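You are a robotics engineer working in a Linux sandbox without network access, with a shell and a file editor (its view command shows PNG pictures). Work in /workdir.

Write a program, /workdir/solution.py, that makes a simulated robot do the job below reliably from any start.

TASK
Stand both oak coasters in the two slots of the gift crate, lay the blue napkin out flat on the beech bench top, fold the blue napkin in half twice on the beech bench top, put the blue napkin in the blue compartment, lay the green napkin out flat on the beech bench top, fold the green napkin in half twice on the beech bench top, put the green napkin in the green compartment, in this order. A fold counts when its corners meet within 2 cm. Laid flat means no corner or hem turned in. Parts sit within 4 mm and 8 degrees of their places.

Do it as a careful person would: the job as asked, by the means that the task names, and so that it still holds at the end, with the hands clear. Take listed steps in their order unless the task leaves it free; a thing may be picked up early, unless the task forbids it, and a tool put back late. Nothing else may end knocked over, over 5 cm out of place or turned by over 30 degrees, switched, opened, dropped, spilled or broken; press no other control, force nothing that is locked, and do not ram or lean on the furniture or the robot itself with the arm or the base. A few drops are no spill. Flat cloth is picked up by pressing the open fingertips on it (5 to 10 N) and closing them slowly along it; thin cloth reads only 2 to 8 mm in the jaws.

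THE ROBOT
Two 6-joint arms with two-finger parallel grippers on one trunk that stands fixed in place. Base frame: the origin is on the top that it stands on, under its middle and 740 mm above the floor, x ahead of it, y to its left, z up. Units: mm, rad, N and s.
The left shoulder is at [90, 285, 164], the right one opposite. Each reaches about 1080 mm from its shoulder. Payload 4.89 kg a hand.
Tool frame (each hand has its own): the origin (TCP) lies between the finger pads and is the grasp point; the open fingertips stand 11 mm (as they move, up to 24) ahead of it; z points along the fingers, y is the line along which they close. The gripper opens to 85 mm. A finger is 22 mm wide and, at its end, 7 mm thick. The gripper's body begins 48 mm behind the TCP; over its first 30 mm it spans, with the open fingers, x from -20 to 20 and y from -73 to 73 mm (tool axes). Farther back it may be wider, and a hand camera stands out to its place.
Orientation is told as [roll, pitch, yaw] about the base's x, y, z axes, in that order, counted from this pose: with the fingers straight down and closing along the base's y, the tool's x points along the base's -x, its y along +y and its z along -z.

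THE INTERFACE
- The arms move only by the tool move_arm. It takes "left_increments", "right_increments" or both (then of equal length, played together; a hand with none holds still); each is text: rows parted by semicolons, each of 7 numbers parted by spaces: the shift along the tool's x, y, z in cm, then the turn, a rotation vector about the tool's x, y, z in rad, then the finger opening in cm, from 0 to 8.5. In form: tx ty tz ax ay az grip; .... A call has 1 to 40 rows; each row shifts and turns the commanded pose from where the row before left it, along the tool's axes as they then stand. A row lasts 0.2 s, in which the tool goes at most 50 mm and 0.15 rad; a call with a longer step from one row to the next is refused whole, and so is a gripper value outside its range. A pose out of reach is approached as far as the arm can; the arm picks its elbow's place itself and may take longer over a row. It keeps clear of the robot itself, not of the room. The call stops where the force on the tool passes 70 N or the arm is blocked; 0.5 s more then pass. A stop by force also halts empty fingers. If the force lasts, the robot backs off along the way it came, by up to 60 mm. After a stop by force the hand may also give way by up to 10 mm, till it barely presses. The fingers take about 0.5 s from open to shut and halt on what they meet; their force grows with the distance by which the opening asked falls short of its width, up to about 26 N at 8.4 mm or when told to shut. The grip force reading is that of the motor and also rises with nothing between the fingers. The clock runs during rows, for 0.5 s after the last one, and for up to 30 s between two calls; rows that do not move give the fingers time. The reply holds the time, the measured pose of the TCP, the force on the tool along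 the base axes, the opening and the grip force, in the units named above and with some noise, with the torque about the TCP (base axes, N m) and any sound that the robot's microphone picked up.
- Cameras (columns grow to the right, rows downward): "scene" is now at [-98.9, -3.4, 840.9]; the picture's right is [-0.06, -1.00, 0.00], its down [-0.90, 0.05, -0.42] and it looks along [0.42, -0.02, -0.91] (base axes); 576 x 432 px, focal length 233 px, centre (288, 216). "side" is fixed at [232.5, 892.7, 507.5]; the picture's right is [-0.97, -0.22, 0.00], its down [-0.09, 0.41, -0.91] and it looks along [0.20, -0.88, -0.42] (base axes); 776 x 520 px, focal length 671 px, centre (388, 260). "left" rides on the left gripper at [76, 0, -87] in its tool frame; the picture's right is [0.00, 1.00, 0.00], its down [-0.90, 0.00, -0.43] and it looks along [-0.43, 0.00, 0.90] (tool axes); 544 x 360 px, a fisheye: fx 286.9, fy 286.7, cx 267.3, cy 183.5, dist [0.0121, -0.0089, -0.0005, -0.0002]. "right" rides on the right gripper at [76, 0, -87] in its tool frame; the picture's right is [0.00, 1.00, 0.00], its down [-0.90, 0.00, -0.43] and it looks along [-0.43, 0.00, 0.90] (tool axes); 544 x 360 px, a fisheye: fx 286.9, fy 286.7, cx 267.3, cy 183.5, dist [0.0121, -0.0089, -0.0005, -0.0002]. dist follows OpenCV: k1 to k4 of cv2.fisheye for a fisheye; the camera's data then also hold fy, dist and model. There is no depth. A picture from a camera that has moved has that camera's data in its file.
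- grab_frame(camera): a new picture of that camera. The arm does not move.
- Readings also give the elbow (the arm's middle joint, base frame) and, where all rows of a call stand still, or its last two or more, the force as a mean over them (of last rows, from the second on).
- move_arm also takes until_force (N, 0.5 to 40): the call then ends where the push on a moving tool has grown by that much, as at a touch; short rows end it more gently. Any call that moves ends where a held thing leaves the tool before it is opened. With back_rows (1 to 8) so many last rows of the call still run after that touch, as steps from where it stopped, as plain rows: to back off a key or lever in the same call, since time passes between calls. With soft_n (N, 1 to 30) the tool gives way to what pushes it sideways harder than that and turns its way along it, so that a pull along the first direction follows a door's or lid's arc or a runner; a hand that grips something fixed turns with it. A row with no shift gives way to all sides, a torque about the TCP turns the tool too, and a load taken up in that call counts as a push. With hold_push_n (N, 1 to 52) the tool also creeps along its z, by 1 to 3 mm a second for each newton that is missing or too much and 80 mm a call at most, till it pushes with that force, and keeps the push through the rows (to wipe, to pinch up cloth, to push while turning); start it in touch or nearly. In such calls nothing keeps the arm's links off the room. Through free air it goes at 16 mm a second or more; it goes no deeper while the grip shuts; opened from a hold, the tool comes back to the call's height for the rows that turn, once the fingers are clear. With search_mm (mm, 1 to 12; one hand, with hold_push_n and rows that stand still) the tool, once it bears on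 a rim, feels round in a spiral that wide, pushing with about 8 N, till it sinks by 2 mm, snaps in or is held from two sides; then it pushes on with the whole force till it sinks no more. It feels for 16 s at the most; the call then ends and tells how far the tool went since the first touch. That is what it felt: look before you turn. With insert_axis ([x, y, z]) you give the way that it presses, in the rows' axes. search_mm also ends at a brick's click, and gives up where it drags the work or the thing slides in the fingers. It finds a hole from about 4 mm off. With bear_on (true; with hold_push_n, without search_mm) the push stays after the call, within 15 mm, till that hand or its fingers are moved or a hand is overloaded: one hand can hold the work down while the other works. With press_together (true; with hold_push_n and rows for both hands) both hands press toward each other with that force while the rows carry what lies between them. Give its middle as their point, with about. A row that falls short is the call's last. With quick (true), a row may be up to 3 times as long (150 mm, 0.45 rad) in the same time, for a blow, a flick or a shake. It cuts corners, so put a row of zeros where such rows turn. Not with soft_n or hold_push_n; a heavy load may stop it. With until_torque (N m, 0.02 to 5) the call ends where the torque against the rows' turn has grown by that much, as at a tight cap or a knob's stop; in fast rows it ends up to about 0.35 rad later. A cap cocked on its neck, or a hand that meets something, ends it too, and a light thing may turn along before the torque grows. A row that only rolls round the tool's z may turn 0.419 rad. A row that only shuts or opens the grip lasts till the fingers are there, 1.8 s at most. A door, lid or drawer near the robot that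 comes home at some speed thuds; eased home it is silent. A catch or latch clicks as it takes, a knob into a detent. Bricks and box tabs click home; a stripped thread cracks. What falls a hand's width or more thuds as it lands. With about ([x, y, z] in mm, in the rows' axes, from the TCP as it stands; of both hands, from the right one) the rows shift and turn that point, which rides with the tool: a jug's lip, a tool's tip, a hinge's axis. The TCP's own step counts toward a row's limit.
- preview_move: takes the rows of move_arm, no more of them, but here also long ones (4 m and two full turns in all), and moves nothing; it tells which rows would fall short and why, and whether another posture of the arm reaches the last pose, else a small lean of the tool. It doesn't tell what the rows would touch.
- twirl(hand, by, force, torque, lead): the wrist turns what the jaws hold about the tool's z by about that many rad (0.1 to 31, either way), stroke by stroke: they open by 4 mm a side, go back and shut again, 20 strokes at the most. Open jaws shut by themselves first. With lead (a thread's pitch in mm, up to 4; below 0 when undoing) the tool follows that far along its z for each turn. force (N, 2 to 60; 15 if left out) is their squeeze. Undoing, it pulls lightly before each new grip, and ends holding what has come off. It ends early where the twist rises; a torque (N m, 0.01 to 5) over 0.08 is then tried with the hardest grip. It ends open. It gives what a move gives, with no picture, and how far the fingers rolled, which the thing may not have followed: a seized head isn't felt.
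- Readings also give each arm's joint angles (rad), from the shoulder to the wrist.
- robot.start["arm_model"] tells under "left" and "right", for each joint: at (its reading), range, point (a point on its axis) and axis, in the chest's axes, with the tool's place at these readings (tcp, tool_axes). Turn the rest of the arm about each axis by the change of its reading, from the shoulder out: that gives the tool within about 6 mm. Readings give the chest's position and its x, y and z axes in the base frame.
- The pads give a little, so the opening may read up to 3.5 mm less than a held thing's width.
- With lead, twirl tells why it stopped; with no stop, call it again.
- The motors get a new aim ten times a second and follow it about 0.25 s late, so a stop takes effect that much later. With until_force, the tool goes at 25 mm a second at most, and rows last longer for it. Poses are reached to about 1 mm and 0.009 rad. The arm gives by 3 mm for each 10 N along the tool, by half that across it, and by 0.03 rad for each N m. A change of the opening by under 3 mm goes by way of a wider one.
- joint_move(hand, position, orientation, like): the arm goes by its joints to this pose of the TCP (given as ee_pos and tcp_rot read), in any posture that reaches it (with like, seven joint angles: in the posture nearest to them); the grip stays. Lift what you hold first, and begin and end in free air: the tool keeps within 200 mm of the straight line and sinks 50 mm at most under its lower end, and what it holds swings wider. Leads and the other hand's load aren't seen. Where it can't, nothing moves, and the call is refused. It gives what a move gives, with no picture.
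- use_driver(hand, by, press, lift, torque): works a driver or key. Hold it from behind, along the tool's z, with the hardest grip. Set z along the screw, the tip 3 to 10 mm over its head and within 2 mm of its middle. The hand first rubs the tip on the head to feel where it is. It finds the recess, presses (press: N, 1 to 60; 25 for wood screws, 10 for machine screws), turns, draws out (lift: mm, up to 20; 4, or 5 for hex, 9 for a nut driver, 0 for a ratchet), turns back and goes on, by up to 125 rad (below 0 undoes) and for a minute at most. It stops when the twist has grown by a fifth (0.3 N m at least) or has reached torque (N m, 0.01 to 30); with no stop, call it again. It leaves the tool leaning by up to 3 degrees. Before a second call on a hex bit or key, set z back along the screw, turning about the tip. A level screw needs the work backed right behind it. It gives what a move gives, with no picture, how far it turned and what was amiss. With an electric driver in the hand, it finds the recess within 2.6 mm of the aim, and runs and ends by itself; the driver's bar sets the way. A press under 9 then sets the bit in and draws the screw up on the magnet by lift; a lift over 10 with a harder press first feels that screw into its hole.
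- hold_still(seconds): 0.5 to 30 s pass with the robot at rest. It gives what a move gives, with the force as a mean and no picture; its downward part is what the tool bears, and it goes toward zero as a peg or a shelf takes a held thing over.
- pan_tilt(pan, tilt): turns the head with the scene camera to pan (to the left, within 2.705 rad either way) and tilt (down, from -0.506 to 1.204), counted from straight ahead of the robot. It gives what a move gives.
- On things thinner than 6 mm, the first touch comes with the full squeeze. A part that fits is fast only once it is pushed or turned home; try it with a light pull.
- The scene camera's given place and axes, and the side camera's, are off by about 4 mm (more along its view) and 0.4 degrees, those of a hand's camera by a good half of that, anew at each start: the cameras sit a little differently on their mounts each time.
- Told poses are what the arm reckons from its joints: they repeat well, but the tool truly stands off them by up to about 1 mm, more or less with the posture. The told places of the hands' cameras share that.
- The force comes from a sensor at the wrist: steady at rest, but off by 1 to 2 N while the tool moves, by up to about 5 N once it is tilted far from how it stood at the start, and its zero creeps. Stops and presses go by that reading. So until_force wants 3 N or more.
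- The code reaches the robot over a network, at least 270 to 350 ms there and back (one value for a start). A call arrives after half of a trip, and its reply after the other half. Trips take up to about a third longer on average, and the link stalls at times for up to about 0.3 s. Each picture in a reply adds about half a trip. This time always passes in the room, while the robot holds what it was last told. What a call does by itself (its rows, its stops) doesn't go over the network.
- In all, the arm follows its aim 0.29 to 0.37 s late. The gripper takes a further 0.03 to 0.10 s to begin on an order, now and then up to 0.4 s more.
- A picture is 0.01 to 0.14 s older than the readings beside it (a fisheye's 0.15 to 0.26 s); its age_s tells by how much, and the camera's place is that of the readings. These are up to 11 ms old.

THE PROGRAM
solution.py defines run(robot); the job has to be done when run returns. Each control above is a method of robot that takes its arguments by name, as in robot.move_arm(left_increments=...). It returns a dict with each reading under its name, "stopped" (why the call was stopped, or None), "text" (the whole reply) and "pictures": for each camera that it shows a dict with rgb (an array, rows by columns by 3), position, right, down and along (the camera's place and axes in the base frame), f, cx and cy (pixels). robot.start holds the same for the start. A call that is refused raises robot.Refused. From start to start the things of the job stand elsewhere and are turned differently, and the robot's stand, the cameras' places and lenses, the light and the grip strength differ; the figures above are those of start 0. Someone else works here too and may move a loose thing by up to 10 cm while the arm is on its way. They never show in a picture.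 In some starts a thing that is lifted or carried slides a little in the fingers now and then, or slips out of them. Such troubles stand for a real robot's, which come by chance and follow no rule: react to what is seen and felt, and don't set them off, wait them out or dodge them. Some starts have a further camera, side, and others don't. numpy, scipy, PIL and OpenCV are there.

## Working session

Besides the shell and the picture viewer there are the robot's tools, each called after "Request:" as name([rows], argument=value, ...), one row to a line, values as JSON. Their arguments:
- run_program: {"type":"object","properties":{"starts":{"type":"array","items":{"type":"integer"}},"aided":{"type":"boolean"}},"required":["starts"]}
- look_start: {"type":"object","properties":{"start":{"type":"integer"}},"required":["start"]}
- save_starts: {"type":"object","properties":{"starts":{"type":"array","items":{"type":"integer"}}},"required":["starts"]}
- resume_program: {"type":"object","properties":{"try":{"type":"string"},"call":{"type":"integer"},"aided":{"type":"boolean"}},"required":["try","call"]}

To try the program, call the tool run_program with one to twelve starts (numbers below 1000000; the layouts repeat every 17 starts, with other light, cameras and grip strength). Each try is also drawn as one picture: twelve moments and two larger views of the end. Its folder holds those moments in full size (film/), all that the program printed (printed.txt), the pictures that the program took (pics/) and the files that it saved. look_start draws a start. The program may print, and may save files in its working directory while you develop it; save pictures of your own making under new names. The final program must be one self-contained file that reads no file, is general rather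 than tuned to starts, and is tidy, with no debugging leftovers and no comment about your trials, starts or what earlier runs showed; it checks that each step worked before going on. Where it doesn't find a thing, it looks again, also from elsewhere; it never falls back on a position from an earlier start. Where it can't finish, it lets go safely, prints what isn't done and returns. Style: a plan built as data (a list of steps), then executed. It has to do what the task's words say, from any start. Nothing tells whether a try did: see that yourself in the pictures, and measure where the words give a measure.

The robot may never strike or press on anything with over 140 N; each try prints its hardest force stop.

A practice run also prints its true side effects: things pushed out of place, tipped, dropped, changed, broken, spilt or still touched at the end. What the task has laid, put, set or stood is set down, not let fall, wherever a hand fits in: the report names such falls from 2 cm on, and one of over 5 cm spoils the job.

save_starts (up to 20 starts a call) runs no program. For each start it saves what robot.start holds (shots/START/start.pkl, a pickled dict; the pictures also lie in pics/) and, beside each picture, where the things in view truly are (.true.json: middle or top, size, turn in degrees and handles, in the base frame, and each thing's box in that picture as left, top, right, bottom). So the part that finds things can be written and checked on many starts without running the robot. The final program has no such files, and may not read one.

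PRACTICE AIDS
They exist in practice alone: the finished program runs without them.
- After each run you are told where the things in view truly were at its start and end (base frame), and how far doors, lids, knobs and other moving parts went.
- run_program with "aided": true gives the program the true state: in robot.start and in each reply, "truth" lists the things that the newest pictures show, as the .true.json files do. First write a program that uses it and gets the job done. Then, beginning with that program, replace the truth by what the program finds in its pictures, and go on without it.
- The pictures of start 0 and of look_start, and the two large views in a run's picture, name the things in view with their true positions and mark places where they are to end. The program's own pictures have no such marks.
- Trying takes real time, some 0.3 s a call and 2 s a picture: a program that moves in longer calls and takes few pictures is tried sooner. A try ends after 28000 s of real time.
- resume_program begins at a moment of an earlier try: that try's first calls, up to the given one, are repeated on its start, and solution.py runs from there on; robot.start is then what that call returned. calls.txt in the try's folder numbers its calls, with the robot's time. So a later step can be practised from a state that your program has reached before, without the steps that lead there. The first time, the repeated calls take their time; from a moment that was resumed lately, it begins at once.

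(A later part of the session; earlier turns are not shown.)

```bash
cd /workdir; sed -n 330,780p solution.py
```

```text
            part = make_tracks(last, {hand: leg.get(hand, last[hand]) for hand in hands}, step, turn)
            for hand in hands:
                tracks[hand] += part[hand]
                last[hand] = part[hand][-1]
        return self.play(tracks, **options)

    def move(self, *legs, step=45.0, turn=0.14, **options):
        """Goes through the legs at an even pace of at most step mm a row."""
        return self.follow(legs, straight_tracks, step, turn, options)

    def route(self, *legs, step=45.0, turn=0.14, **options):
        """Goes through the legs and slows down at the end of each."""
        return self.follow(legs, gentle_tracks, step, turn, options)

    def park(self, hands=HANDS):
        """Opens these hands a little, lifts them clear and takes them aside."""
        eased = {hand: self.aim[hand].but(grip=max(self.opening(hand), 18)) for hand in hands}
        lifted = {hand: pose.but(z=max(pose.pos[2], 220)) for hand, pose in eased.items()}
        upright = {hand: halfway(hand) for hand in hands if self.aim[hand].axes[2, 2] > -0.8}
        self.route(eased, lifted, upright, {hand: parked(hand) for hand in hands})


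# ---------------------------------------------------------------- seeing cloth

WOOD_TINT = np.array([0.22, 0.0, -0.34])


def white_balance(view):
    """Gains for red, green and blue that give the wood in a picture its usual colour."""
    logs = np.log(view.rgb.reshape(-1, 3) + 4.0)
    tints = logs - logs[:, 1:2]
    wood = (tints[:, 0] > 0.02) & (tints[:, 2] < -0.08) & (logs[:, 1] > np.percentile(logs[:, 1], 40)) & (logs.max(1) < np.log(254))
    return np.exp(WOOD_TINT - np.median(tints[wood], axis=0)) if wood.mean() > 0.05 else None


def log_colours(view):
    """Brightness, redness and blueness as logarithms, counted from those of the bench."""
    r, g, b = cv2.split(np.log(cv2.GaussianBlur(view.rgb.astype(np.float32), (0, 0), 0.6) + 4))
    colours = np.dstack([g, r - g, b - g])
    wood = colours[(r - b > 0.35) & (r - b < 1.0) & (r - g > 0.1) & (r - g < 0.36) & (g > np.percentile(g, 40))]
    return colours - np.median(wood if len(wood) > 500 else colours.reshape(-1, 3), axis=0)


def colour_mask(view, colour, zoom=1):
    """Where a picture, enlarged by zoom, shows blue or green."""
    smooth = cv2.GaussianBlur(view.rgb.astype(np.float32), (0, 0), 0.7)
    r, g, b = cv2.split(cv2.resize(smooth, None, fx=zoom, fy=zoom, interpolation=cv2.INTER_LINEAR))
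    if colour == "blue":
        mask = (b > 1.1 * r + 4) & (b > 1.03 * g + 2)
    else:
        mask = (g > r + 2) & (g > 1.12 * b + 3)
    return cv2.morphologyEx(mask.astype(np.uint8), cv2.MORPH_OPEN, np.ones((3, 3), np.uint8))


def contours_of(mask):
    contours, _ = cv2.findContours(mask, cv2.RETR_EXTERNAL, cv2.CHAIN_APPROX_NONE)
    return [contour for contour in contours if len(contour) > 40]


# A convex corner of an outline; doubt is near 0 for a crisp right angle.
Corner = namedtuple("Corner", "index tip inward doubt")


class Outline:
    """The edge of a cloth on the bench, counter-clockwise in steps of 2 mm."""

    def __init__(self, points):
        if cross(points, np.roll(points, -1, 0)).sum() < 0:
            points = points[::-1]
        for _ in range(2):
            points = (np.roll(points, 1, 0) + points + np.roll(points, -1, 0)) / 3
        ring = np.vstack([points, points[:1]])
        way = np.r_[0, np.cumsum(np.linalg.norm(np.diff(ring, axis=0), axis=1))]
        marks = np.arange(0, way[-1], 2.0)
        self.points = np.stack([np.interp(marks, way, ring[:, k]) for k in range(2)], 1)
        self.polygon = self.points.astype(np.float32)
        moments = cv2.moments(self.polygon)
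        self.area = moments["m00"]
        self.middle = np.array([moments["m10"], moments["m01"]]) / max(self.area, 1e-9)

    def stretch(self, first, last):
        count = len(self.points)
        return self.points[(first + np.arange((last - first) % count + 1)) % count]

    def depth(self, point):
        """How far a point lies inside (negative: outside)."""
        return cv2.pointPolygonTest(self.polygon, (float(point[0]), float(point[1])), True)

    def box(self):
        """The corners, counter-clockwise, of the smallest rectangle round it."""
        corners = cv2.boxPoints(cv2.minAreaRect(self.polygon)).astype(float)
        return corners if cross(corners[1] - corners[0], corners[2] - corners[1]) > 0 else corners[::-1]

    def quad(self):
        """The corners, counter-clockwise, where lines through its four sides meet."""
        corners = self.box()
        for _ in range(2):
            lines = []
            for a, b in sides(corners):
                along, off = (self.points - a) @ (b - a) / length(b - a) ** 2, cross(unit(b - a), self.points - a)
                side = (along > 0.14) & (along < 0.86) & (off < 35)
                if side.sum() < 8:
                    return self.box()
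                lines.append(fit_line(self.points[side])[:2])
            corners = np.array([meeting(*lines[k - 1], *lines[k]) for k in range(4)])
        return corners

    def tips(self):
        """The corners of its quad, each moved to where the edges beside it truly run."""
        corners, found = self.quad(), []
        for before, corner, after in zip(np.roll(corners, 1, 0), corners, np.roll(corners, -1, 0)):
            ways = np.array([unit(before - corner), unit(after - corner)])
            local = ((self.points - corner) @ np.linalg.pinv(ways)).T
            beside = [off[(along > 8) & (along < 32) & (np.abs(off) < 13)] for off, along in (local, local[::-1])]
            found.append(corner + [np.median(offs) if len(offs) else 0.0 for offs in beside] @ ways)
        return np.array(found)

    def dents(self, corners):
        """For each side of a quad, how far the cloth falls short of it at the worst, its corners included."""
        return np.array([max(-self.depth(point) for point in np.linspace(a, b, 15)) for a, b in sides(corners)])

    def corners(self):
        p = self.points
        back, on = np.roll(p, 9, 0) - p, np.roll(p, -9, 0) - p
        angles = np.arctan2(cross(on, back), (on * back).sum(1)) % (2 * np.pi)
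        sharpest = angles <= ndimage.minimum_filter1d(angles, 17, mode="wrap")
        found = []
        for i in np.nonzero(sharpest & (angles < np.radians(145)))[0]:
            a, u, rough_a = fit_line(self.stretch(i - 16, i - 3)[::-1])
            b, v, rough_b = fit_line(self.stretch(i + 3, i + 16))
            if abs(cross(u, v)) > 0.2:
                meet = meeting(a, u, b, v)
                blunt = np.linalg.norm(self.stretch(i - 4, i + 4) - meet, axis=1).min()
                skew = abs(np.degrees(np.arccos(u @ v)) - 88)
                doubt = skew / 12 + (max(blunt - 2, 0) + 2 * (rough_a + rough_b)) / 2.5
                found.append(Corner(i, meet if blunt < 6 else p[i], unit(u + v), doubt))
        return found

    def hems(self):
        """Stretches from corner to corner that may be a whole hem, each with the doubt that it is one."""
        corners, found = self.corners(), []
        for a in corners:
            for b in corners:
                span = length(b.tip - a.tip)
                if SIDE - 55 < span < SIDE + 13:
                    bow = np.abs(cross(unit(b.tip - a.tip), self.stretch(a.index, b.index) - a.tip)).max()
                    better, worse = sorted([a.doubt, b.doubt])
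                    found.append((better + min(worse, 6) / 2 + bow / 8 + max(SIDE - 5 - span, 0) / 15, a.tip, b.tip))
        return found


def patches(view, mask, colour, z):
    """Outlines of the parts of a colour mask, at twice the picture's size, that lie at height z; teal is not blue."""
    blueness, found = log_colours(view)[..., 2], []
    for contour in contours_of(mask):
        filled = cv2.drawContours(np.zeros_like(mask), [contour], 0, 1, -1)[::2, ::2] > 0
        points = view.on_level((contour[:, 0] - 0.5) / 2, z)
        if filled.any() and np.abs(points).max() < 1200 and (colour != "blue" or np.median(blueness[filled]) > 0.41):
            found.append(Outline(points))
    return [outline for outline in found if outline.area > 2500]


def silhouette(view, backdrop, colour):
    """Where a hanging napkin may be: its colour, or, as grazing light bleaches it, a change from the backdrop."""
    rows, columns = np.indices(view.rgb.shape[:2])
    source = backdrop.project(view.pos + 1500 * view.rays(np.stack([columns, rows], -1))).astype(np.float32)
    before = cv2.remap(backdrop.rgb, source, None, cv2.INTER_LINEAR, borderMode=cv2.BORDER_REPLICATE)
    before, now = (np.log(cv2.GaussianBlur(rgb.astype(np.float32), (0, 0), 0.7) + 12) for rgb in (before, view.rgb))
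    coloured = colour_mask(view, colour) > 0
    now -= np.median((now - before)[~coloured & (before.max(-1) < np.log(250))], axis=0)
    near = np.ones((3, 3), np.uint8)
    change = np.maximum(cv2.erode(before, near) - now, now - cv2.dilate(before, near)).max(-1)
    changed = (change > 0.16) & (ndimage.distance_transform_edt(~coloured) < 45)
    mask = cv2.morphologyEx((changed | coloured).astype(np.uint8), cv2.MORPH_CLOSE, np.ones((5, 7), np.uint8))
    return cv2.dilate(mask, np.ones((3, 9), np.uint8))


def carve(shots):
    """The points that all silhouettes allow, counted from the hold and in axes that turn with the holding hand."""
    span = np.arange(-135.0, 136.0, 3.0)
    cells = grid(span, span, -np.arange(90.0, 360.0, 3.0))
    points = cells.reshape(-1, 3)
    left = np.arange(len(points))
    for view, mask, hold, yaw in shots:
        pixels = np.round(view.project(hold + points[left] @ spin(yaw).T)).astype(int)
        pixels = np.clip(pixels, 0, np.array(mask.shape[::-1]) - 1)
        left = left[mask[pixels[:, 1], pixels[:, 0]] > 0]
    solid = np.zeros(len(points), bool)
    solid[left] = True
    labels, count = ndimage.label(solid.reshape(cells.shape[:3]), np.ones((3, 3, 3)))
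    return points[labels.ravel() == 1 + np.bincount(labels.ravel())[1:].argmax()] if count else points[:0]


# ---------------------------------------------------------------- seeing the crate and the coasters

def mirrored(*boxes):
    """Boxes (x, y, length, width, weight) together with their mirror images in both axes."""
    return [(sx * x, sy * y, *rest) for x, y, *rest in boxes for sx in (1, -1) for sy in (1, -1)]


FLOOR_PATTERN = [box for colour, own in (("green", np.array([1, 0])), ("blue", np.array([0, 1]))) for box in (
    (0, COMPARTMENT_Y[colour], 150, 150, own / 150 ** 2), (0, COMPARTMENT_Y[colour], 220, 216, -own / 220 ** 2 / 2))]
BLOCK_PATTERN = mirrored((65.5, SLOT_Y, 37, 11.7, 1 / 1200), (65.5, SLOT_Y, 47, 21.7, -1 / 2830),
                         (87, 110, 6, 160, -1 / 4800), (87, 110, 14, 160, 1 / 11200))
EDGE_PATTERN = [(-4, 0, 86, 10, 1.6 / 860), (-4, 0, 98, 22, -0.6 / 860)]  # its far chamfer is out of sight


def draw_pattern(boxes, half, cell):
    """The sum of weighted boxes as an array that is centred on the origin."""
    marks = [np.arange(-n, n + 1) * cell for n in np.ceil(half / cell)]
    pattern = 0.0
    for x, y, long, wide, weight in boxes:
        cover = [np.clip((size / 2 - np.abs(m - mid)) / cell + 0.5, 0, 1)
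                 for m, mid, size in zip(marks, (x, y), (long, wide))]
        pattern = pattern + np.outer(*cover)[..., None] * np.atleast_1d(weight) * cell ** 2
    return pattern.astype(np.float32)


def peak(values, index):
    """The place of a maximum between samples."""
    if not 0 < index < len(values) - 1:
        return float(index)
    before, top, after = values[index - 1:index + 2]
    return index + 0.5 * (before - after) / min(before - 2 * top + after, -1e-9)


def match(view, image, boxes, z, guess, reach, turns, cell):
    """The place near a guess at which a pattern of boxes at height z fits an image best."""
    half = np.max([(abs(x) + long / 2, abs(y) + wide / 2) for x, y, long, wide, _ in boxes], axis=0)
    pattern = draw_pattern(boxes, half, cell)
    steps = np.ceil(np.broadcast_to(reach, 2) / cell)
    points = grid(*[np.arange(-n, n + 1) * cell for n in np.ceil(half / cell) + steps])
    found = []
    for turn in turns:
        frame = Place(guess.middle, guess.yaw + turn)
        scores = cv2.matchTemplate(view.sample(image, frame.at(points), z), pattern, cv2.TM_CCORR)
        i, j = np.unravel_index(scores.argmax(), scores.shape)
        shift = (np.array([peak(scores[:, j], i), peak(scores[i], j)]) - steps) * cell
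        found.append(Place(frame.at(shift), frame.yaw, float(scores[i, j])))
    scores = np.array([place.score for place in found])
    best = found[scores.argmax()]
    turn = np.interp(peak(scores, scores.argmax()), range(len(turns)), turns)
    return Place(best.middle, guess.yaw + turn, best.score)


def spot_crate(view, guess, reach, turns):
    """The crate's rough place, by the colours of its two compartments."""
    floors = np.dstack([colour_mask(view, colour) for colour in ("green", "blue")]).astype(np.float32)
    return match(view, floors, FLOOR_PATTERN, (RIM_TOP + FLOOR_TOP) / 2, guess, reach, turns, 5.0)


def measure_crate(view, guess):
    """The crate's exact place, by the pale blocks at the ends of its slots and by its dark rim."""
    brightness = np.clip(log_colours(view)[..., 0], -0.9, 0.0)
    rough = match(view, brightness, BLOCK_PATTERN, RIM_TOP, guess, (25, 11), degrees_within(9, 1.5), 1.5)
    return match(view, brightness, BLOCK_PATTERN, RIM_TOP, rough, 3, degrees_within(1.2, 0.4), 0.5)


def find_edge(view, likeness, guess, reach, turns):
    """The top edge of an upright coaster, given how much each pixel looks like it."""
    rough = match(view, likeness, EDGE_PATTERN, COASTER_TOP, guess, reach, turns, 2.5)
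    return match(view, likeness, EDGE_PATTERN, COASTER_TOP, rough, 6, degrees_within(6, 1.5), 0.8)


# ---------------------------------------------------------------- the bench

FLOOR_POINTS = grid(*[np.linspace(-60, 60, 41)] * 2)


def hang_pose(holder, yaw=0.0):
    """Where a hand holds a napkin up for the other one."""
    return Pose([345.0, 160.0 * OUTWARD[holder], 540.0], turned(yaw), 0)


def lookout(taker):
    """From where a hand looks at the napkin that the other one holds up."""
    yaw = halfway(taker).yaw(taker)
    return Pose([*(hang_pose(OTHER[taker]).pos[:2] - 175 * heading(yaw)), 315], turned(yaw, -1.15), OPEN)


class Bench:
    """What the cameras have told of the bench and the crate."""

    def __init__(self, arms):
        self.arms = arms
        self.camera_error = np.zeros(3)  # of the left hand's camera, in its tool's axes
        self.camera_checked = False
        self.gains = {}  # of each hand's camera, against its colour cast
        self.crate = self.crate_view = None
        self.obstacles = []  # low things that the fingers keep off, each a place and half its size
        self.bare_floors = {}
        self.backdrops = {}

    def look(self, camera):
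        view = View(self.arms.robot.grab_frame(camera=camera)["pictures"][camera])
        if camera == "left":
            view.pos -= self.arms.aim["left"].axes @ self.camera_error
        if camera in HANDS and self.gains.get(camera) is None and view.axes[2, 2] < -0.85:
            self.gains[camera] = white_balance(view)
        if self.gains.get(camera) is not None:
            view.rgb = np.where(view.rgb.max(-1, keepdims=True) < 252, view.rgb * self.gains[camera], view.rgb)
        return view

    def search_crate(self):
        """The crate's rough place, as the head's camera sees it, or else the left hand's from high up."""
        for camera, pan in (("scene", None), ("scene", 0.0), ("left", None), ("scene", 0.5), ("scene", -0.5)):
            aside = {hand: parked(hand).but(grip=self.arms.aim[hand].grip) for hand in HANDS}
            if camera == "left":
                self.arms.route(aside, {"left": Pose([480, -30, 380], turned(), aside["left"].grip)})
            if pan is not None:
                self.arms.route(aside)
                self.arms.robot.pan_tilt(pan=pan, tilt=1.15)
            crate = spot_crate(self.look(camera), Place([400, 0], 0), 400, degrees_within(180, 6))
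            if crate.score > 1.0:
                return crate
        raise Trouble("the crate is not to be seen")

    def look_at_crate(self, turn=0.0):
        """Finds the crate's exact place from above, with the left hand."""
        self.crate = self.crate or self.search_crate()
        for _ in range(4):
            guess, yaw = self.crate, self.crate.yaw + turn
            above = Pose([*(guess.middle + 15 * heading(yaw)), 208], turned(yaw), self.arms.aim["left"].grip)
            aside = parked("right").but(by=[0, min(guess.middle[1], 0), 0])
            self.arms.route({"left": above, "right": aside})
            self.crate_view = self.look("left")
            rough = spot_crate(self.crate_view, guess, 130, degrees_within(30, 5))
            self.crate = measure_crate(self.crate_view, rough) if rough.score > 0.9 else self.search_crate()
            if rough.score > 0.9 and length(self.crate.middle - guess.middle) < 20:
                return self.crate
        raise Trouble("the crate could not be measured")

    def check_camera(self):
        """Finds how far the left hand's camera is off: its error turns with the hand, the crate does not."""
        from_behind, from_before = self.look_at_crate(-np.pi), self.look_at_crate()
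        error = (from_before.middle - from_behind.middle) / 2
        if length(error) < 12:
            self.camera_error = self.arms.aim["left"].axes.T @ np.r_[error, 0]
            self.camera_checked = True

    def note_backgrounds(self):
        """Takes the pictures against which a napkin shows up later: in its compartment and hanging in the air."""
        self.look_at_crate()
        self.bare_floors = {colour: self.floor_brightness(colour) for colour in COMPARTMENT_Y}
        for taker in HANDS:
            self.arms.route({OTHER[taker]: hang_pose(OTHER[taker]).but(grip=OPEN), taker: halfway(taker)},
                            {taker: lookout(taker)})
            self.backdrops[taker] = self.look(taker)
            self.arms.route({taker: halfway(taker)})
        self.arms.route({hand: parked(hand) for hand in HANDS})

    def crate_colour(self, xs, ys):
        """The colour of a part of the crate's top in the last look at it."""
        colours = self.crate_view.sample(log_colours(self.crate_view), self.crate.at(grid(xs, ys)), RIM_TOP)
        return np.median(colours, axis=(0, 1))

    def compartment(self, colour):
        return Place(self.crate.at([0, COMPARTMENT_Y[colour]]), self.crate.yaw)

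    def floor_brightness(self, colour):
        points = self.compartment(colour).at(FLOOR_POINTS)
        return self.crate_view.sample(log_colours(self.crate_view)[..., 0], points, FLOOR_TOP + 4)

    def contents(self, colour):
        """An outline for cloth that darkens a compartment's floor in the last look at the crate; None if it is bare."""
        if np.median(self.floor_brightness(colour) - self.bare_floors[colour]) > -0.1:
            return None
        corners = self.compartment(colour).at(np.array([[1, 1], [-1, 1], [-1, -1], [1, -1]]) * SIDE / 4)
        return Outline(np.vstack([np.linspace(a, b, 60) for a, b in sides(corners)]))

    def overhang(self, colour):
        """The area of cloth that lies on and just beyond a compartment's rim in the last look at the crate."""
        points = grid(*[np.arange(-130.0, 131.0, 2.0)] * 2)
        cloth = self.crate_view.sample(colour_mask(self.crate_view, colour), self.compartment(colour).at(points), RIM_TOP)
        return 4 * int(cloth[np.abs(points).max(-1) > COMPARTMENT + 5].sum())

    def has_room(self, hand, point, yaw, opening):
        """Whether an upright hand reaches down to a point, clear of the crate's walls and of the coasters."""
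        frame = Place(point, yaw)
        fingers = frame.at(grid([-13, 13], np.linspace(-1, 1, 5) * (opening / 2 + 9)))
        body = frame.at([(-100, 0), (-76, -25), (-76, 25), (-50, 0), *grid([-20, 20], [-73, -36, 0, 36, 73]).reshape(-1, 2)])
        within = any(np.abs(self.compartment(colour).local(fingers)).max() < COMPARTMENT - 5 for colour in COMPARTMENT_Y)
        return (length(point - ARM_BASE[hand]) > 262 and 70 < point[0] < 660 and length(point) > 108
                and OUTWARD[hand] * point[1] > -25 - 0.8 * point[0] and abs(yaw - mid_yaw(hand, point)) < 2.9
                and (within or self.crate.clearance(fingers, CRATE) > 4)
                and self.crate.clearance(body, (52, 30)) > 0
                and all(place.clearance(fingers, half) > 0 for place, half in self.obstacles))


# ---------------------------------------------------------------- the coasters

GRASP_Z, CARRY_Z = COASTER_TOP - 2, 225.0
FOOT = 88.0  # how far the held coaster's bottom edge lies ahead of the TCP, unless it has slid in the fingers
# The way into a slot, one corner first: the bottom edge's shift along the slot, its height over the rim, and its tilt.
WAY_IN = [(-5, 5, 0.3), (-0.5, -5, 0.1), (0, -12, 0), (0, -36, 0)]


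class Coasters:
    """Takes the coasters from their holder and stands them in the slots, with the left hand."""

    def __init__(self, bench):
        self.bench, self.arms = bench, bench.arms
        self.edge_colour = None
        self.taken_from = None  # where the coaster in the hand stood

    def stands_in(self, slot):
        """Whether a coaster hides the pale block at the far end of a slot."""
        self.bench.look_at_crate()
        return self.bench.crate_colour(np.arange(52.0, 66.0), slot + np.arange(-3.0, 4.0))[0] < -0.45

    def look_for(self, guess, reach, turns):
        view = self.bench.look("left")
        offs = (log_colours(view) - self.edge_colour) / [0.35, 0.075, 0.2]
        likeness = np.exp(-0.5 * (offs ** 2).sum(-1)).astype(np.float32)
        view.blank(likeness, self.bench.crate, CRATE + 6, [0, RIM_TOP])
        view.blank(likeness, self.bench.crate, (52, 24), [RIM_TOP, COASTER_TOP + 4])
        edge = find_edge(view, likeness, guess, reach, turns)
        return edge if edge.score > 0.3 else None

    def look_closely(self, edge):
        """Follows a coaster until a look from just above finds it where it is expected."""
        for _ in range(4):
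            yaw = nearest_angle(edge.yaw, 0, np.pi)
            place = np.minimum(edge.middle + 22 * heading(yaw), [665, np.inf])
            self.arms.route({"left": Pose([*place, 165], turned(yaw), 60)})
            guess = Place(edge.middle, yaw)
            edge = self.look_for(guess, 16, degrees_within(15, 5)) or self.look_for(guess, 120, degrees_within(45, 5))
            if edge is None or length(edge.middle - guess.middle) < 12:
                return edge
        return None

    def find(self):
        """A coaster that stands outside the crate."""
        y = self.bench.crate.middle[1]
        for spot in ((500, y + 450), (480, y + 300), (380, y + 400), (500, y + 550), (330, y + 100)):
            self.arms.route({"left": Pose([spot[0] + 20, spot[1] - 20, 300], turned(0, 0.3), OPEN)})
            edge = self.look_for(Place(spot, 0), 200, degrees_within(90, 6))
            edge = edge and self.look_closely(edge)
            if edge:
                return edge
        raise Trouble("no upright coaster is to be seen outside the crate")

    def take(self):
        arms, edge = self.arms, self.find()
        grasp = Pose([*edge.middle, GRASP_Z], turned(edge.yaw), 36)
        arms.route({"left": grasp.but(z=135)})
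        if arms.move({"left": grasp}, step=5, until_force=6):
            raise Trouble("a finger met something beside the coaster")
        arms.move({"left": grasp.but(grip=0)})
        if not 6 < arms.opening("left") < 14:
            raise Trouble("the fingers did not shut on a coaster")
```

```bash
cd /workdir; for s in 158 159 160 161 162 163 166 167; do echo == $s; grep -E "^T (regripped|hanging|stowed)" runs/060_start$s/log.txt | cut -c1-200; grep -B1 "^T regripped" runs/060_start$s/log.txt | grep pinched | cut -c1-60; done; sed -n '/def pinch/,/def unpinch/p' src_old/napkin_058.py | head -5; cat runs/060_start156/log.txt | sed -n 1,20p | cut -c1-250; sed -n 15,26p runs/060_start156/calls.txt | cut -c1-200
```

```text
== 158
T regripped [[380,-76,8],[374,-76,8],[366,-72,1],[367,-75,2]] gap 16 open 84.0 4.5
T hanging [[636,-147,72],[635,-146,77],[613,-141,74],[623,-143,78]] gap 24 open 84.0 4.5
T stowed [[528,-146,16],[528,-145,15],[520,-144,7],[519,-147,8]] gap 12 open 84.0 29.2
T regripped [[367,70,14],[369,67,6],[361,72,1],[369,70,6]] gap 14 open 8.0 84.0
T hanging [[632,198,77],[625,191,71],[607,178,58],[625,192,70]] gap 37 open 4.0 84.0
T stowed [[523,194,20],[528,189,13],[534,187,7],[526,196,12]] gap 18 open 28.8 84.0
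pinched t 397.3 R [286, -12, 25] o4.5 f[-1, 0, 8] TRUE [([[3
pinched t 781.9 L [276, 17, 25] o8.0 f[-3, -1, 8] TRUE [([[3
== 159
T regripped [[363,-76,6],[374,-75,3],[357,-78,1],[356,-78,2]] gap 18 open 85.2 4.0
T hanging [[637,-193,71],[637,-190,60],[618,-190,63],[626,-190,67]] gap 21 open 85.2 4.0
T stowed [[525,-194,12],[538,-191,11],[530,-192,7],[527,-193,8]] gap 13 open 85.2 28.8
T regripped [[383,70,8],[384,70,6],[375,69,1],[382,70,1]] gap 11 open 4.4 84.0
T hanging [[629,136,67],[622,137,64],[612,127,58],[618,135,61]] gap 21 open 4.4 84.0
T stowed [[529,140,16],[528,142,14],[531,139,8],[529,142,7]] gap 9 open 29.6 84.0
pinched t 397.1 R [274, -14, 25] o4.0 f[-1, 0, 6] TRUE [([[3
pinched t 744.0 L [288, 14, 25] o4.4 f[-3, -1, 8] TRUE [([[3
== 160
T regripped [[377,-62,3],[379,-70,2],[366,-65,1],[365,-68,1]] gap 14 open 84.4 4.8
T hanging [[622,-189,76],[621,-199,74],[605,-193,77],[610,-194,79]] gap 17 open 84.4 4.8
T stowed [[522,-191,11],[525,-200,10],[514,-196,7],[514,-197,7]] gap 12 open 84.4 29.6
pinched t 371.3 R [282, -13, 26] o4.8 f[-2, 0, 6] TRUE [([[3
== 161
T regripped [[338,-91,5],[347,-91,10],[341,-95,1],[344,-96,1]] gap 12 open 84.5 2.4
T hanging [[639,-297,82],[627,-299,73],[600,-299,66],[602,-310,83]] gap 42 open 84.5 2.4
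T stowed [[513,-303,12],[521,-303,18],[523,-308,7],[515,-316,7]] gap 18 open 84.5 29.3
pinched t 560.9 R [274, -14, 25] o2.4 f[-1, 0, 6] TRUE [([[3
== 162
T regripped [[363,74,5],[375,75,1],[357,74,1],[357,75,2]] gap 18 open 84.0 8.5
T hanging [[625,-66,75],[619,-72,56],[614,-78,64],[621,-68,71]] gap 21 open 84.0 8.0
T stowed [[526,-71,11],[539,-74,7],[528,-73,7],[524,-68,8]] gap 16 open 84.0 28.8
pinched t 386.6 R [277, 14, 25] o8.5 f[-4, 1, 8] TRUE [([[35
== 163
T regripped [[378,-65,16],[379,-63,11],[375,-63,1],[379,-63,2]] gap 15 open 84.0 7.2
T hanging [[639,-291,72],[633,-289,69],[609,-282,60],[621,-287,64]] gap 34 open 84.0 4.0
T stowed [[521,-295,23],[524,-293,19],[530,-290,7],[528,-295,8]] gap 19 open 84.0 28.8
pinched t 379.4 R [283, -14, 25] o7.2 f[-2, 0, 8] TRUE [([[3
== 166
T regripped [[374,-74,12],[376,-74,10],[370,-70,1],[373,-69,7]] gap 12 open 84.4 7.6
T hanging [[629,-289,74],[638,-283,61],[610,-281,45],[632,-265,59]] gap 36 open 84.4 2.3
T stowed [[520,-298,16],[536,-289,18],[542,-290,7],[537,-275,11]] gap 29 open 84.4 29.2
T regripped [[355,91,12],[355,93,11],[343,82,1],[348,84,1]] gap 19 open 2.8 84.0
T hanging [[647,51,78],[623,58,77],[589,42,63],[612,38,70]] gap 61 open 2.8 84.0
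T stowed [[513,62,23],[511,66,22],[526,50,7],[523,43,13]] gap 27 open 29.2 84.0
pinched t 451.8 R [286, -17, 26] o7.6 f[-2, 1, 7] TRUE [([[3
pinched t 805.9 L [283, 9, 26] o2.8 f[-1, -1, 8] TRUE [([[34
== 167
T regripped [[369,-78,6],[380,-76,1],[367,-71,1],[366,-73,1]] gap 14 open 84.1 4.0
T hanging [[622,-193,70],[620,-190,51],[602,-185,63],[612,-188,67]] gap 23 open 84.1 3.6
T stowed [[524,-196,10],[541,-193,7],[528,-190,7],[525,-192,7]] gap 18 open 84.1 29.2
T regripped [[369,83,14],[369,83,14],[363,82,1],[367,82,1]] gap 14 open 6.5 84.4
T hanging [[649,138,74],[653,131,72],[609,137,44],[628,121,60]] gap 52 open 2.9 84.4
T stowed [[530,140,17],[533,139,20],[551,141,9],[538,122,8]] gap 23 open 28.8 84.4
pinched t 419.9 R [278, -20, 25] o4.0 f[-1, 1, 9] TRUE [([[3
pinched t 699.9 L [285, 20, 25] o6.5 f[-2, -1, 9] TRUE [([[3
    def pinch(self, grips, opening=40.0, press=7.0, level=0.0, clear=14.0, slide=0.0, drop=0.0, shut=0.0, twice=False):
        """Presses the open fingertips on the cloth and shuts them; with slide 1, the inner one keeps its place.

        The outer fingertip stands lower by drop. A second stroke gathers a lower layer that lagged in the first.
        """
ACT find the crate t 0.0 call 0
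spot [ 473.1 -125.9] -0.002328072107159157 1.3831801414489746
gains left [0.99, 1.0, 0.99]
crate [ 480.8 -121.8] -0.0 deg, scores 1.40 0.79 true [([475.0, -125.0, 18.0], 0.0, 0)]
crate [ 472.7 -126.3] -0.0 deg, scores 1.41 0.85 true [([475.0, -125.0, 18.0], 0.0, 0)]
camera error [-4.1 -2.2]
DONE find the crate t 13.9 call 5
crate [ 476.4 -123.8] -0.0 deg, scores 1.39 0.84 true [([475.0, -125.0, 18.0], 0.0, 0)]
slots t 16.8  TRUE [([473.0,341.0,53.0],-27.0,0),([498.0,391.0,53.0],-27.0,0)]
ACT stand a coaster in the right slot t 16.8 call 7
edge [502.8 388.4] -27.1 deg, score 0.52 true [([473.0, 341.0, 53.0], -27.0, 0), ([498.0, 391.0, 53.0], -27.0, 0)]
edge [502.2 391.4] -27.5 deg, score 0.57 true [([473.0, 341.0, 53.0], -27.0, 0), ([498.0, 391.0, 53.0], -27.0, 0)]
grasp t 30.9 L [502, 390, 96] o10.0 f[-1, 0, 0] TRUE [([473.0,342.0,53.0],-27.0,0),([499.0,392.0,53.0],-27.0,0)]
floor t 41.5 L [476, -16, 98] o10.0 f[0, 0, 0] TRUE [([473.0,342.0,53.0],-28.0,0),([472.0,-16.0,51.0],0.0,0)]
STOP stopped in row 6 (left hand): the held thing left the tool; the commanded pose is now the measured one
TROUBLE stand a coaster in the right slot the left hand lost its hold
crate [ 476.7 -123.7] -0.0 deg, scores 1.21 0.85 true [([475.0, -125.0, 18.0], 0.0, 0)]
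slots t 54.0  TRUE [([473.0,342.0,53.0],-28.0,0),([481.0,-17.0,51.0],4.0,0)]
ACT stand a coaster in the right slot t 54.0 call 23
edge [476.4 340.8] -27.4 deg, score 0.46 true [([473.0, 342.0, 53.0], -28.0, 0), ([481.0, -17.0, 51.0], 4.0, 0)]
15 32.6 s move_arm
16 34.6 s move_arm
17 38.6 s move_arm
18 41.5 s move_arm
19 43.2 s move_arm
20 45.6 s move_arm
21 50.4 s move_arm
22 54.0 s move_arm
23 54.3 s grab_frame
24 58.4 s move_arm
25 58.7 s grab_frame
26 62.0 s move_arm
```

```bash
cd /workdir; sed -n '/def carry/,/def set_down/p;/def stow/,/def is_stowed/p' src_old/napkin_059.py; grep -n "FOLD_DEPTH\|BITES\|GRIP" src_old/napkin_059.py | head; for s in 144 145 146 147 148 149 150 151 152 153 154; do echo == $s; grep -E "^(T (swept|regripped|eased|tested|hanging|landed|stowed|tried)|TROUBLE put|ACT put|bite)" runs/059_start$s/log.txt | sed -n '/ACT put/,$p' | grep -v swept | cut -c1-130; done; sed -n '/def stow/,$p' exp/e55.py | head -50
```

```text
    def carry(self, hand, start, end, depth):
        """Lifts a folded napkin by the edge that is pinched and draws it down over the far rim of its compartment."""
        def at(grip, back, height):
            return {hand: fingers_at(grip, grip.inward * back, height, LOOSE_GRIP)}

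        tail = SIDE / 2 + 2 - depth
        rim = tail + 27
        self.arms.move(at(start, 0, 3), at(start, 0, 8), at(start, 1, 15), at(start, 3, 25), step=6)
        self.arms.move(at(start, 25, 80), at(start, 45, 135), step=12)
        self.arms.route(at(start, 55, 225), at(end, rim + 54, 225), at(end, rim + 54, tail + 76), step=30)
        tell(self.arms, "hanging")  #dev
        path = [(rim + 50, RIM_TOP + tail - 5), (rim - 30, RIM_TOP + 0.62 * tail), (35, 48), (10, 22), (0, FLOOR_TOP + 7)]
        self.arms.move(*[at(end, *point) for point in path], step=12)
        tell(self.arms, "landed")  #dev
        self.unpinch({hand: end}, depth - 6, slide=1.0, level=FLOOR_TOP + 2)

    def set_down(self):
    def stow(self):
        """Takes the folded napkin by the middle of its last fold and lays it into its compartment."""
        hand, home = self.side, self.bench.compartment(self.colour)
        _, _, left, right = facing(self.take_in_hand().quad(), heading(0))
        inward, yaw = left_of(unit(right - left)), -OUTWARD[hand] * np.pi / 2

        def grip_at(depth):
            return Grip((left + right) / 2 + depth * inward, inward, bearing(inward) + yaw)

        self.arms.route({OTHER[hand]: parked(OTHER[hand])})
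        for depth in FOLD_DEPTHS:
            opening = depth + 10
            self.pinch({hand: grip_at(depth - opening / 2)}, opening=opening, press=9.0, clear=25.0, slide=1.0, drop=2.6, shut=LOOSE_GRIP)
            tell(self.arms, "regripped %d" % depth)  #dev
            if self.arms.opening(hand) < LOOSE_GRIP + 1.5 or depth == FOLD_DEPTHS[-1]:
                break
            self.moves.let_slip(hand, grip_at(depth), opening)  # a stiff pleat props the jaws, so the lower layers would slip
        self.moves.carry(hand, grip_at(depth - LOOSE_GRIP / 2), Grip(home.at([depth - 70, 0]), heading(home.yaw), home.yaw + yaw), depth)
        self.folds = 2
        tell(self.arms, "stowed")  #dev

    def is_stowed(self):
8:FOLD_DEPTHS = [43.0, 55.0, 67.0]  # how much of a twice folded napkin is pinched to carry it, at each attempt
9:LOOSE_GRIP = 7.0  # the opening at which the jaws hold all its layers and squeeze none of them out
312:            return {hand: fingers_at(grip, grip.inward * back, height, LOOSE_GRIP)}
636:        for depth in FOLD_DEPTHS:
638:            self.pinch({hand: grip_at(depth - opening / 2)}, opening=opening, press=9.0, clear=25.0, slide=1.0, drop=2.6, shut=LOOSE_GRIP)
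640:            if self.arms.opening(hand) < LOOSE_GRIP + 1.5 or depth == FOLD_DEPTHS[-1]:
643:        self.moves.carry(hand, grip_at(depth - LOOSE_GRIP / 2), Grip(home.at([depth - 70, 0]), heading(home.yaw), home.yaw + yaw), depth)
== 144
== 145
ACT put the blue napkin in its compartment t 348.1 call 154
T regripped 51 [[362,-70,4],[373,-71,7],[372,-71,1],[373,-73,2]] gap 12 open 84.0 7.2
T hanging [[619,-190,74],[626,-191,60],[607,-188,52],[617,-188,56]] gap 25 open 84.0 6.8
T landed [[533,-190,11],[546,-191,15],[549,-193,7],[546,-194,9]] gap 17 open 84.0 6.8
T stowed [[531,-191,10],[543,-191,14],[545,-193,7],[543,-194,9]] gap 14 open 84.0 44.8
== 146
ACT put the blue napkin in its compartment t 669.7 call 281
T regripped 43 [[370,72,11],[359,68,13],[380,73,1],[382,72,3]] gap 25 open 84.5 10.3
T regripped 55 [[370,74,15],[360,68,14],[384,74,1],[384,74,3]] gap 28 open 84.5 6.5
T hanging [[638,-179,70],[631,-183,73],[597,-185,42],[612,-183,48]] gap 50 open 84.5 6.0
T landed [[494,-176,27],[514,-177,11],[559,-179,19],[548,-177,19]] gap 66 open 84.5 6.0
T stowed [[491,-175,26],[511,-176,11],[558,-180,7],[548,-177,13]] gap 70 open 84.5 49.7
== 147
ACT put the blue napkin in its compartment t 376.2 call 165
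T regripped 51 [[362,-66,10],[367,-73,15],[362,-78,1],[364,-76,1]] gap 16 open 84.0 8.8
T regripped 62 [[370,-73,8],[376,-74,15],[373,-79,1],[375,-77,1]] gap 15 open 84.0 9.6
T regripped 72 [[377,-73,6],[385,-74,16],[383,-79,1],[385,-77,1]] gap 16 open 84.0 9.6
T hanging [[623,-140,54],[633,-138,39],[607,-130,28],[617,-134,34]] gap 32 open 84.0 9.1
T landed [[526,-134,32],[542,-142,24],[559,-140,31],[558,-139,32]] gap 34 open 84.0 9.1
T stowed [[524,-134,32],[541,-142,26],[559,-140,30],[559,-139,30]] gap 36 open 84.0 66.3
ACT put the green napkin in its compartment t 871.9 call 364
T regripped 51 [[357,55,13],[364,58,11],[364,72,3],[361,66,14]] gap 21 open 6.8 84.5
T hanging [[632,180,75],[639,179,64],[613,188,51],[626,186,59]] gap 32 open 5.7 84.5
T landed [[534,181,17],[546,183,21],[551,196,8],[544,188,22]] gap 24 open 5.7 84.5
T stowed [[532,181,17],[543,183,20],[548,196,8],[541,188,22]] gap 24 open 44.7 84.5
== 148
ACT put the blue napkin in its compartment t 540.3 call 275
T regripped 43 [[354,81,10],[350,75,3],[355,80,1],[357,79,2]] gap 10 open 84.1 6.1
T hanging [[330,82,9],[337,73,3],[343,79,2],[344,78,3]] gap 16 open 84.1 7.2
T landed [[330,82,9],[337,73,3],[343,79,2],[344,78,3]] gap 16 open 84.1 7.2
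T stowed [[330,82,9],[337,73,3],[343,79,2],[344,78,3]] gap 16 open 84.1 37.7
== 149
== 150
ACT put the blue napkin in its compartment t 389.1 call 172
T regripped 43 [[358,-70,6],[363,-76,7],[366,-76,1],[364,-77,1]] gap 11 open 84.7 7.6
T hanging [[617,-183,67],[686,-81,1],[586,-205,41],[540,-105,7]] gap 164 open 84.7 6.5
T landed [[529,-199,17],[636,-114,1],[557,-216,12],[540,-105,7]] gap 138 open 84.7 6.8
T stowed [[527,-202,14],[629,-117,1],[556,-215,9],[540,-105,6]] gap 133 open 84.7 36.9
== 151
== 152
ACT put the blue napkin in its compartment t 361.4 call 154
T regripped 43 [[345,-79,22],[343,-79,8],[363,-72,1],[354,-77,5]] gap 29 open 84.5 7.5
T hanging [[332,-77,1],[315,-69,1],[296,-72,1],[309,-67,3]] gap 36 open 84.5 6.5
T landed [[332,-77,1],[315,-69,1],[296,-72,1],[309,-67,3]] gap 36 open 84.5 6.5
T stowed [[332,-77,1],[315,-69,1],[296,-72,1],[309,-67,3]] gap 36 open 84.5 37.5
== 153
ACT put the blue napkin in its compartment t 347.7 call 148
T regripped 51 [[330,-66,26],[351,-73,18],[360,-74,1],[361,-73,3]] gap 40 open 84.0 8.7
T regripped 62 [[339,-65,26],[367,-72,18],[375,-73,1],[375,-73,2]] gap 45 open 84.0 9.3
T regripped 72 [[347,-65,27],[377,-70,19],[385,-71,1],[385,-70,2]] gap 46 open 84.0 9.3
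T hanging [[628,-194,58],[636,-188,47],[606,-185,33],[620,-184,38]] gap 34 open 84.0 8.7
T landed [[539,-184,24],[533,-191,27],[558,-191,30],[557,-190,31]] gap 25 open 84.0 8.7
T stowed [[536,-183,24],[531,-190,28],[558,-190,28],[558,-190,29]] gap 27 open 84.0 66.3
ACT put the green napkin in its compartment t 708.3 call 295
T regripped 51 [[353,68,7],[359,69,11],[355,79,1],[358,78,2]] gap 15 open 6.8 84.0
T hanging [[623,139,78],[631,136,59],[611,147,54],[617,144,53]] gap 28 open 5.9 84.0
T landed [[531,142,10],[546,141,18],[548,151,7],[549,148,8]] gap 19 open 5.9 84.0
T stowed [[529,142,10],[544,140,18],[546,151,7],[547,148,8]] gap 19 open 45.3 84.0
== 154
ACT put the blue napkin in its compartment t 342.5 call 153
T regripped 43 [[372,-67,16],[371,-72,16],[385,-70,1],[384,-68,2]] gap 21 open 84.0 6.0
T hanging [[630,-182,68],[630,-184,68],[604,-166,31],[616,-162,34]] gap 49 open 84.0 5.6
T landed [[542,-186,13],[539,-187,24],[559,-171,32],[558,-168,34]] gap 32 open 84.0 6.0
T stowed [[538,-186,11],[538,-186,23],[558,-171,29],[558,-167,30]] gap 33 open 84.0 36.8
```

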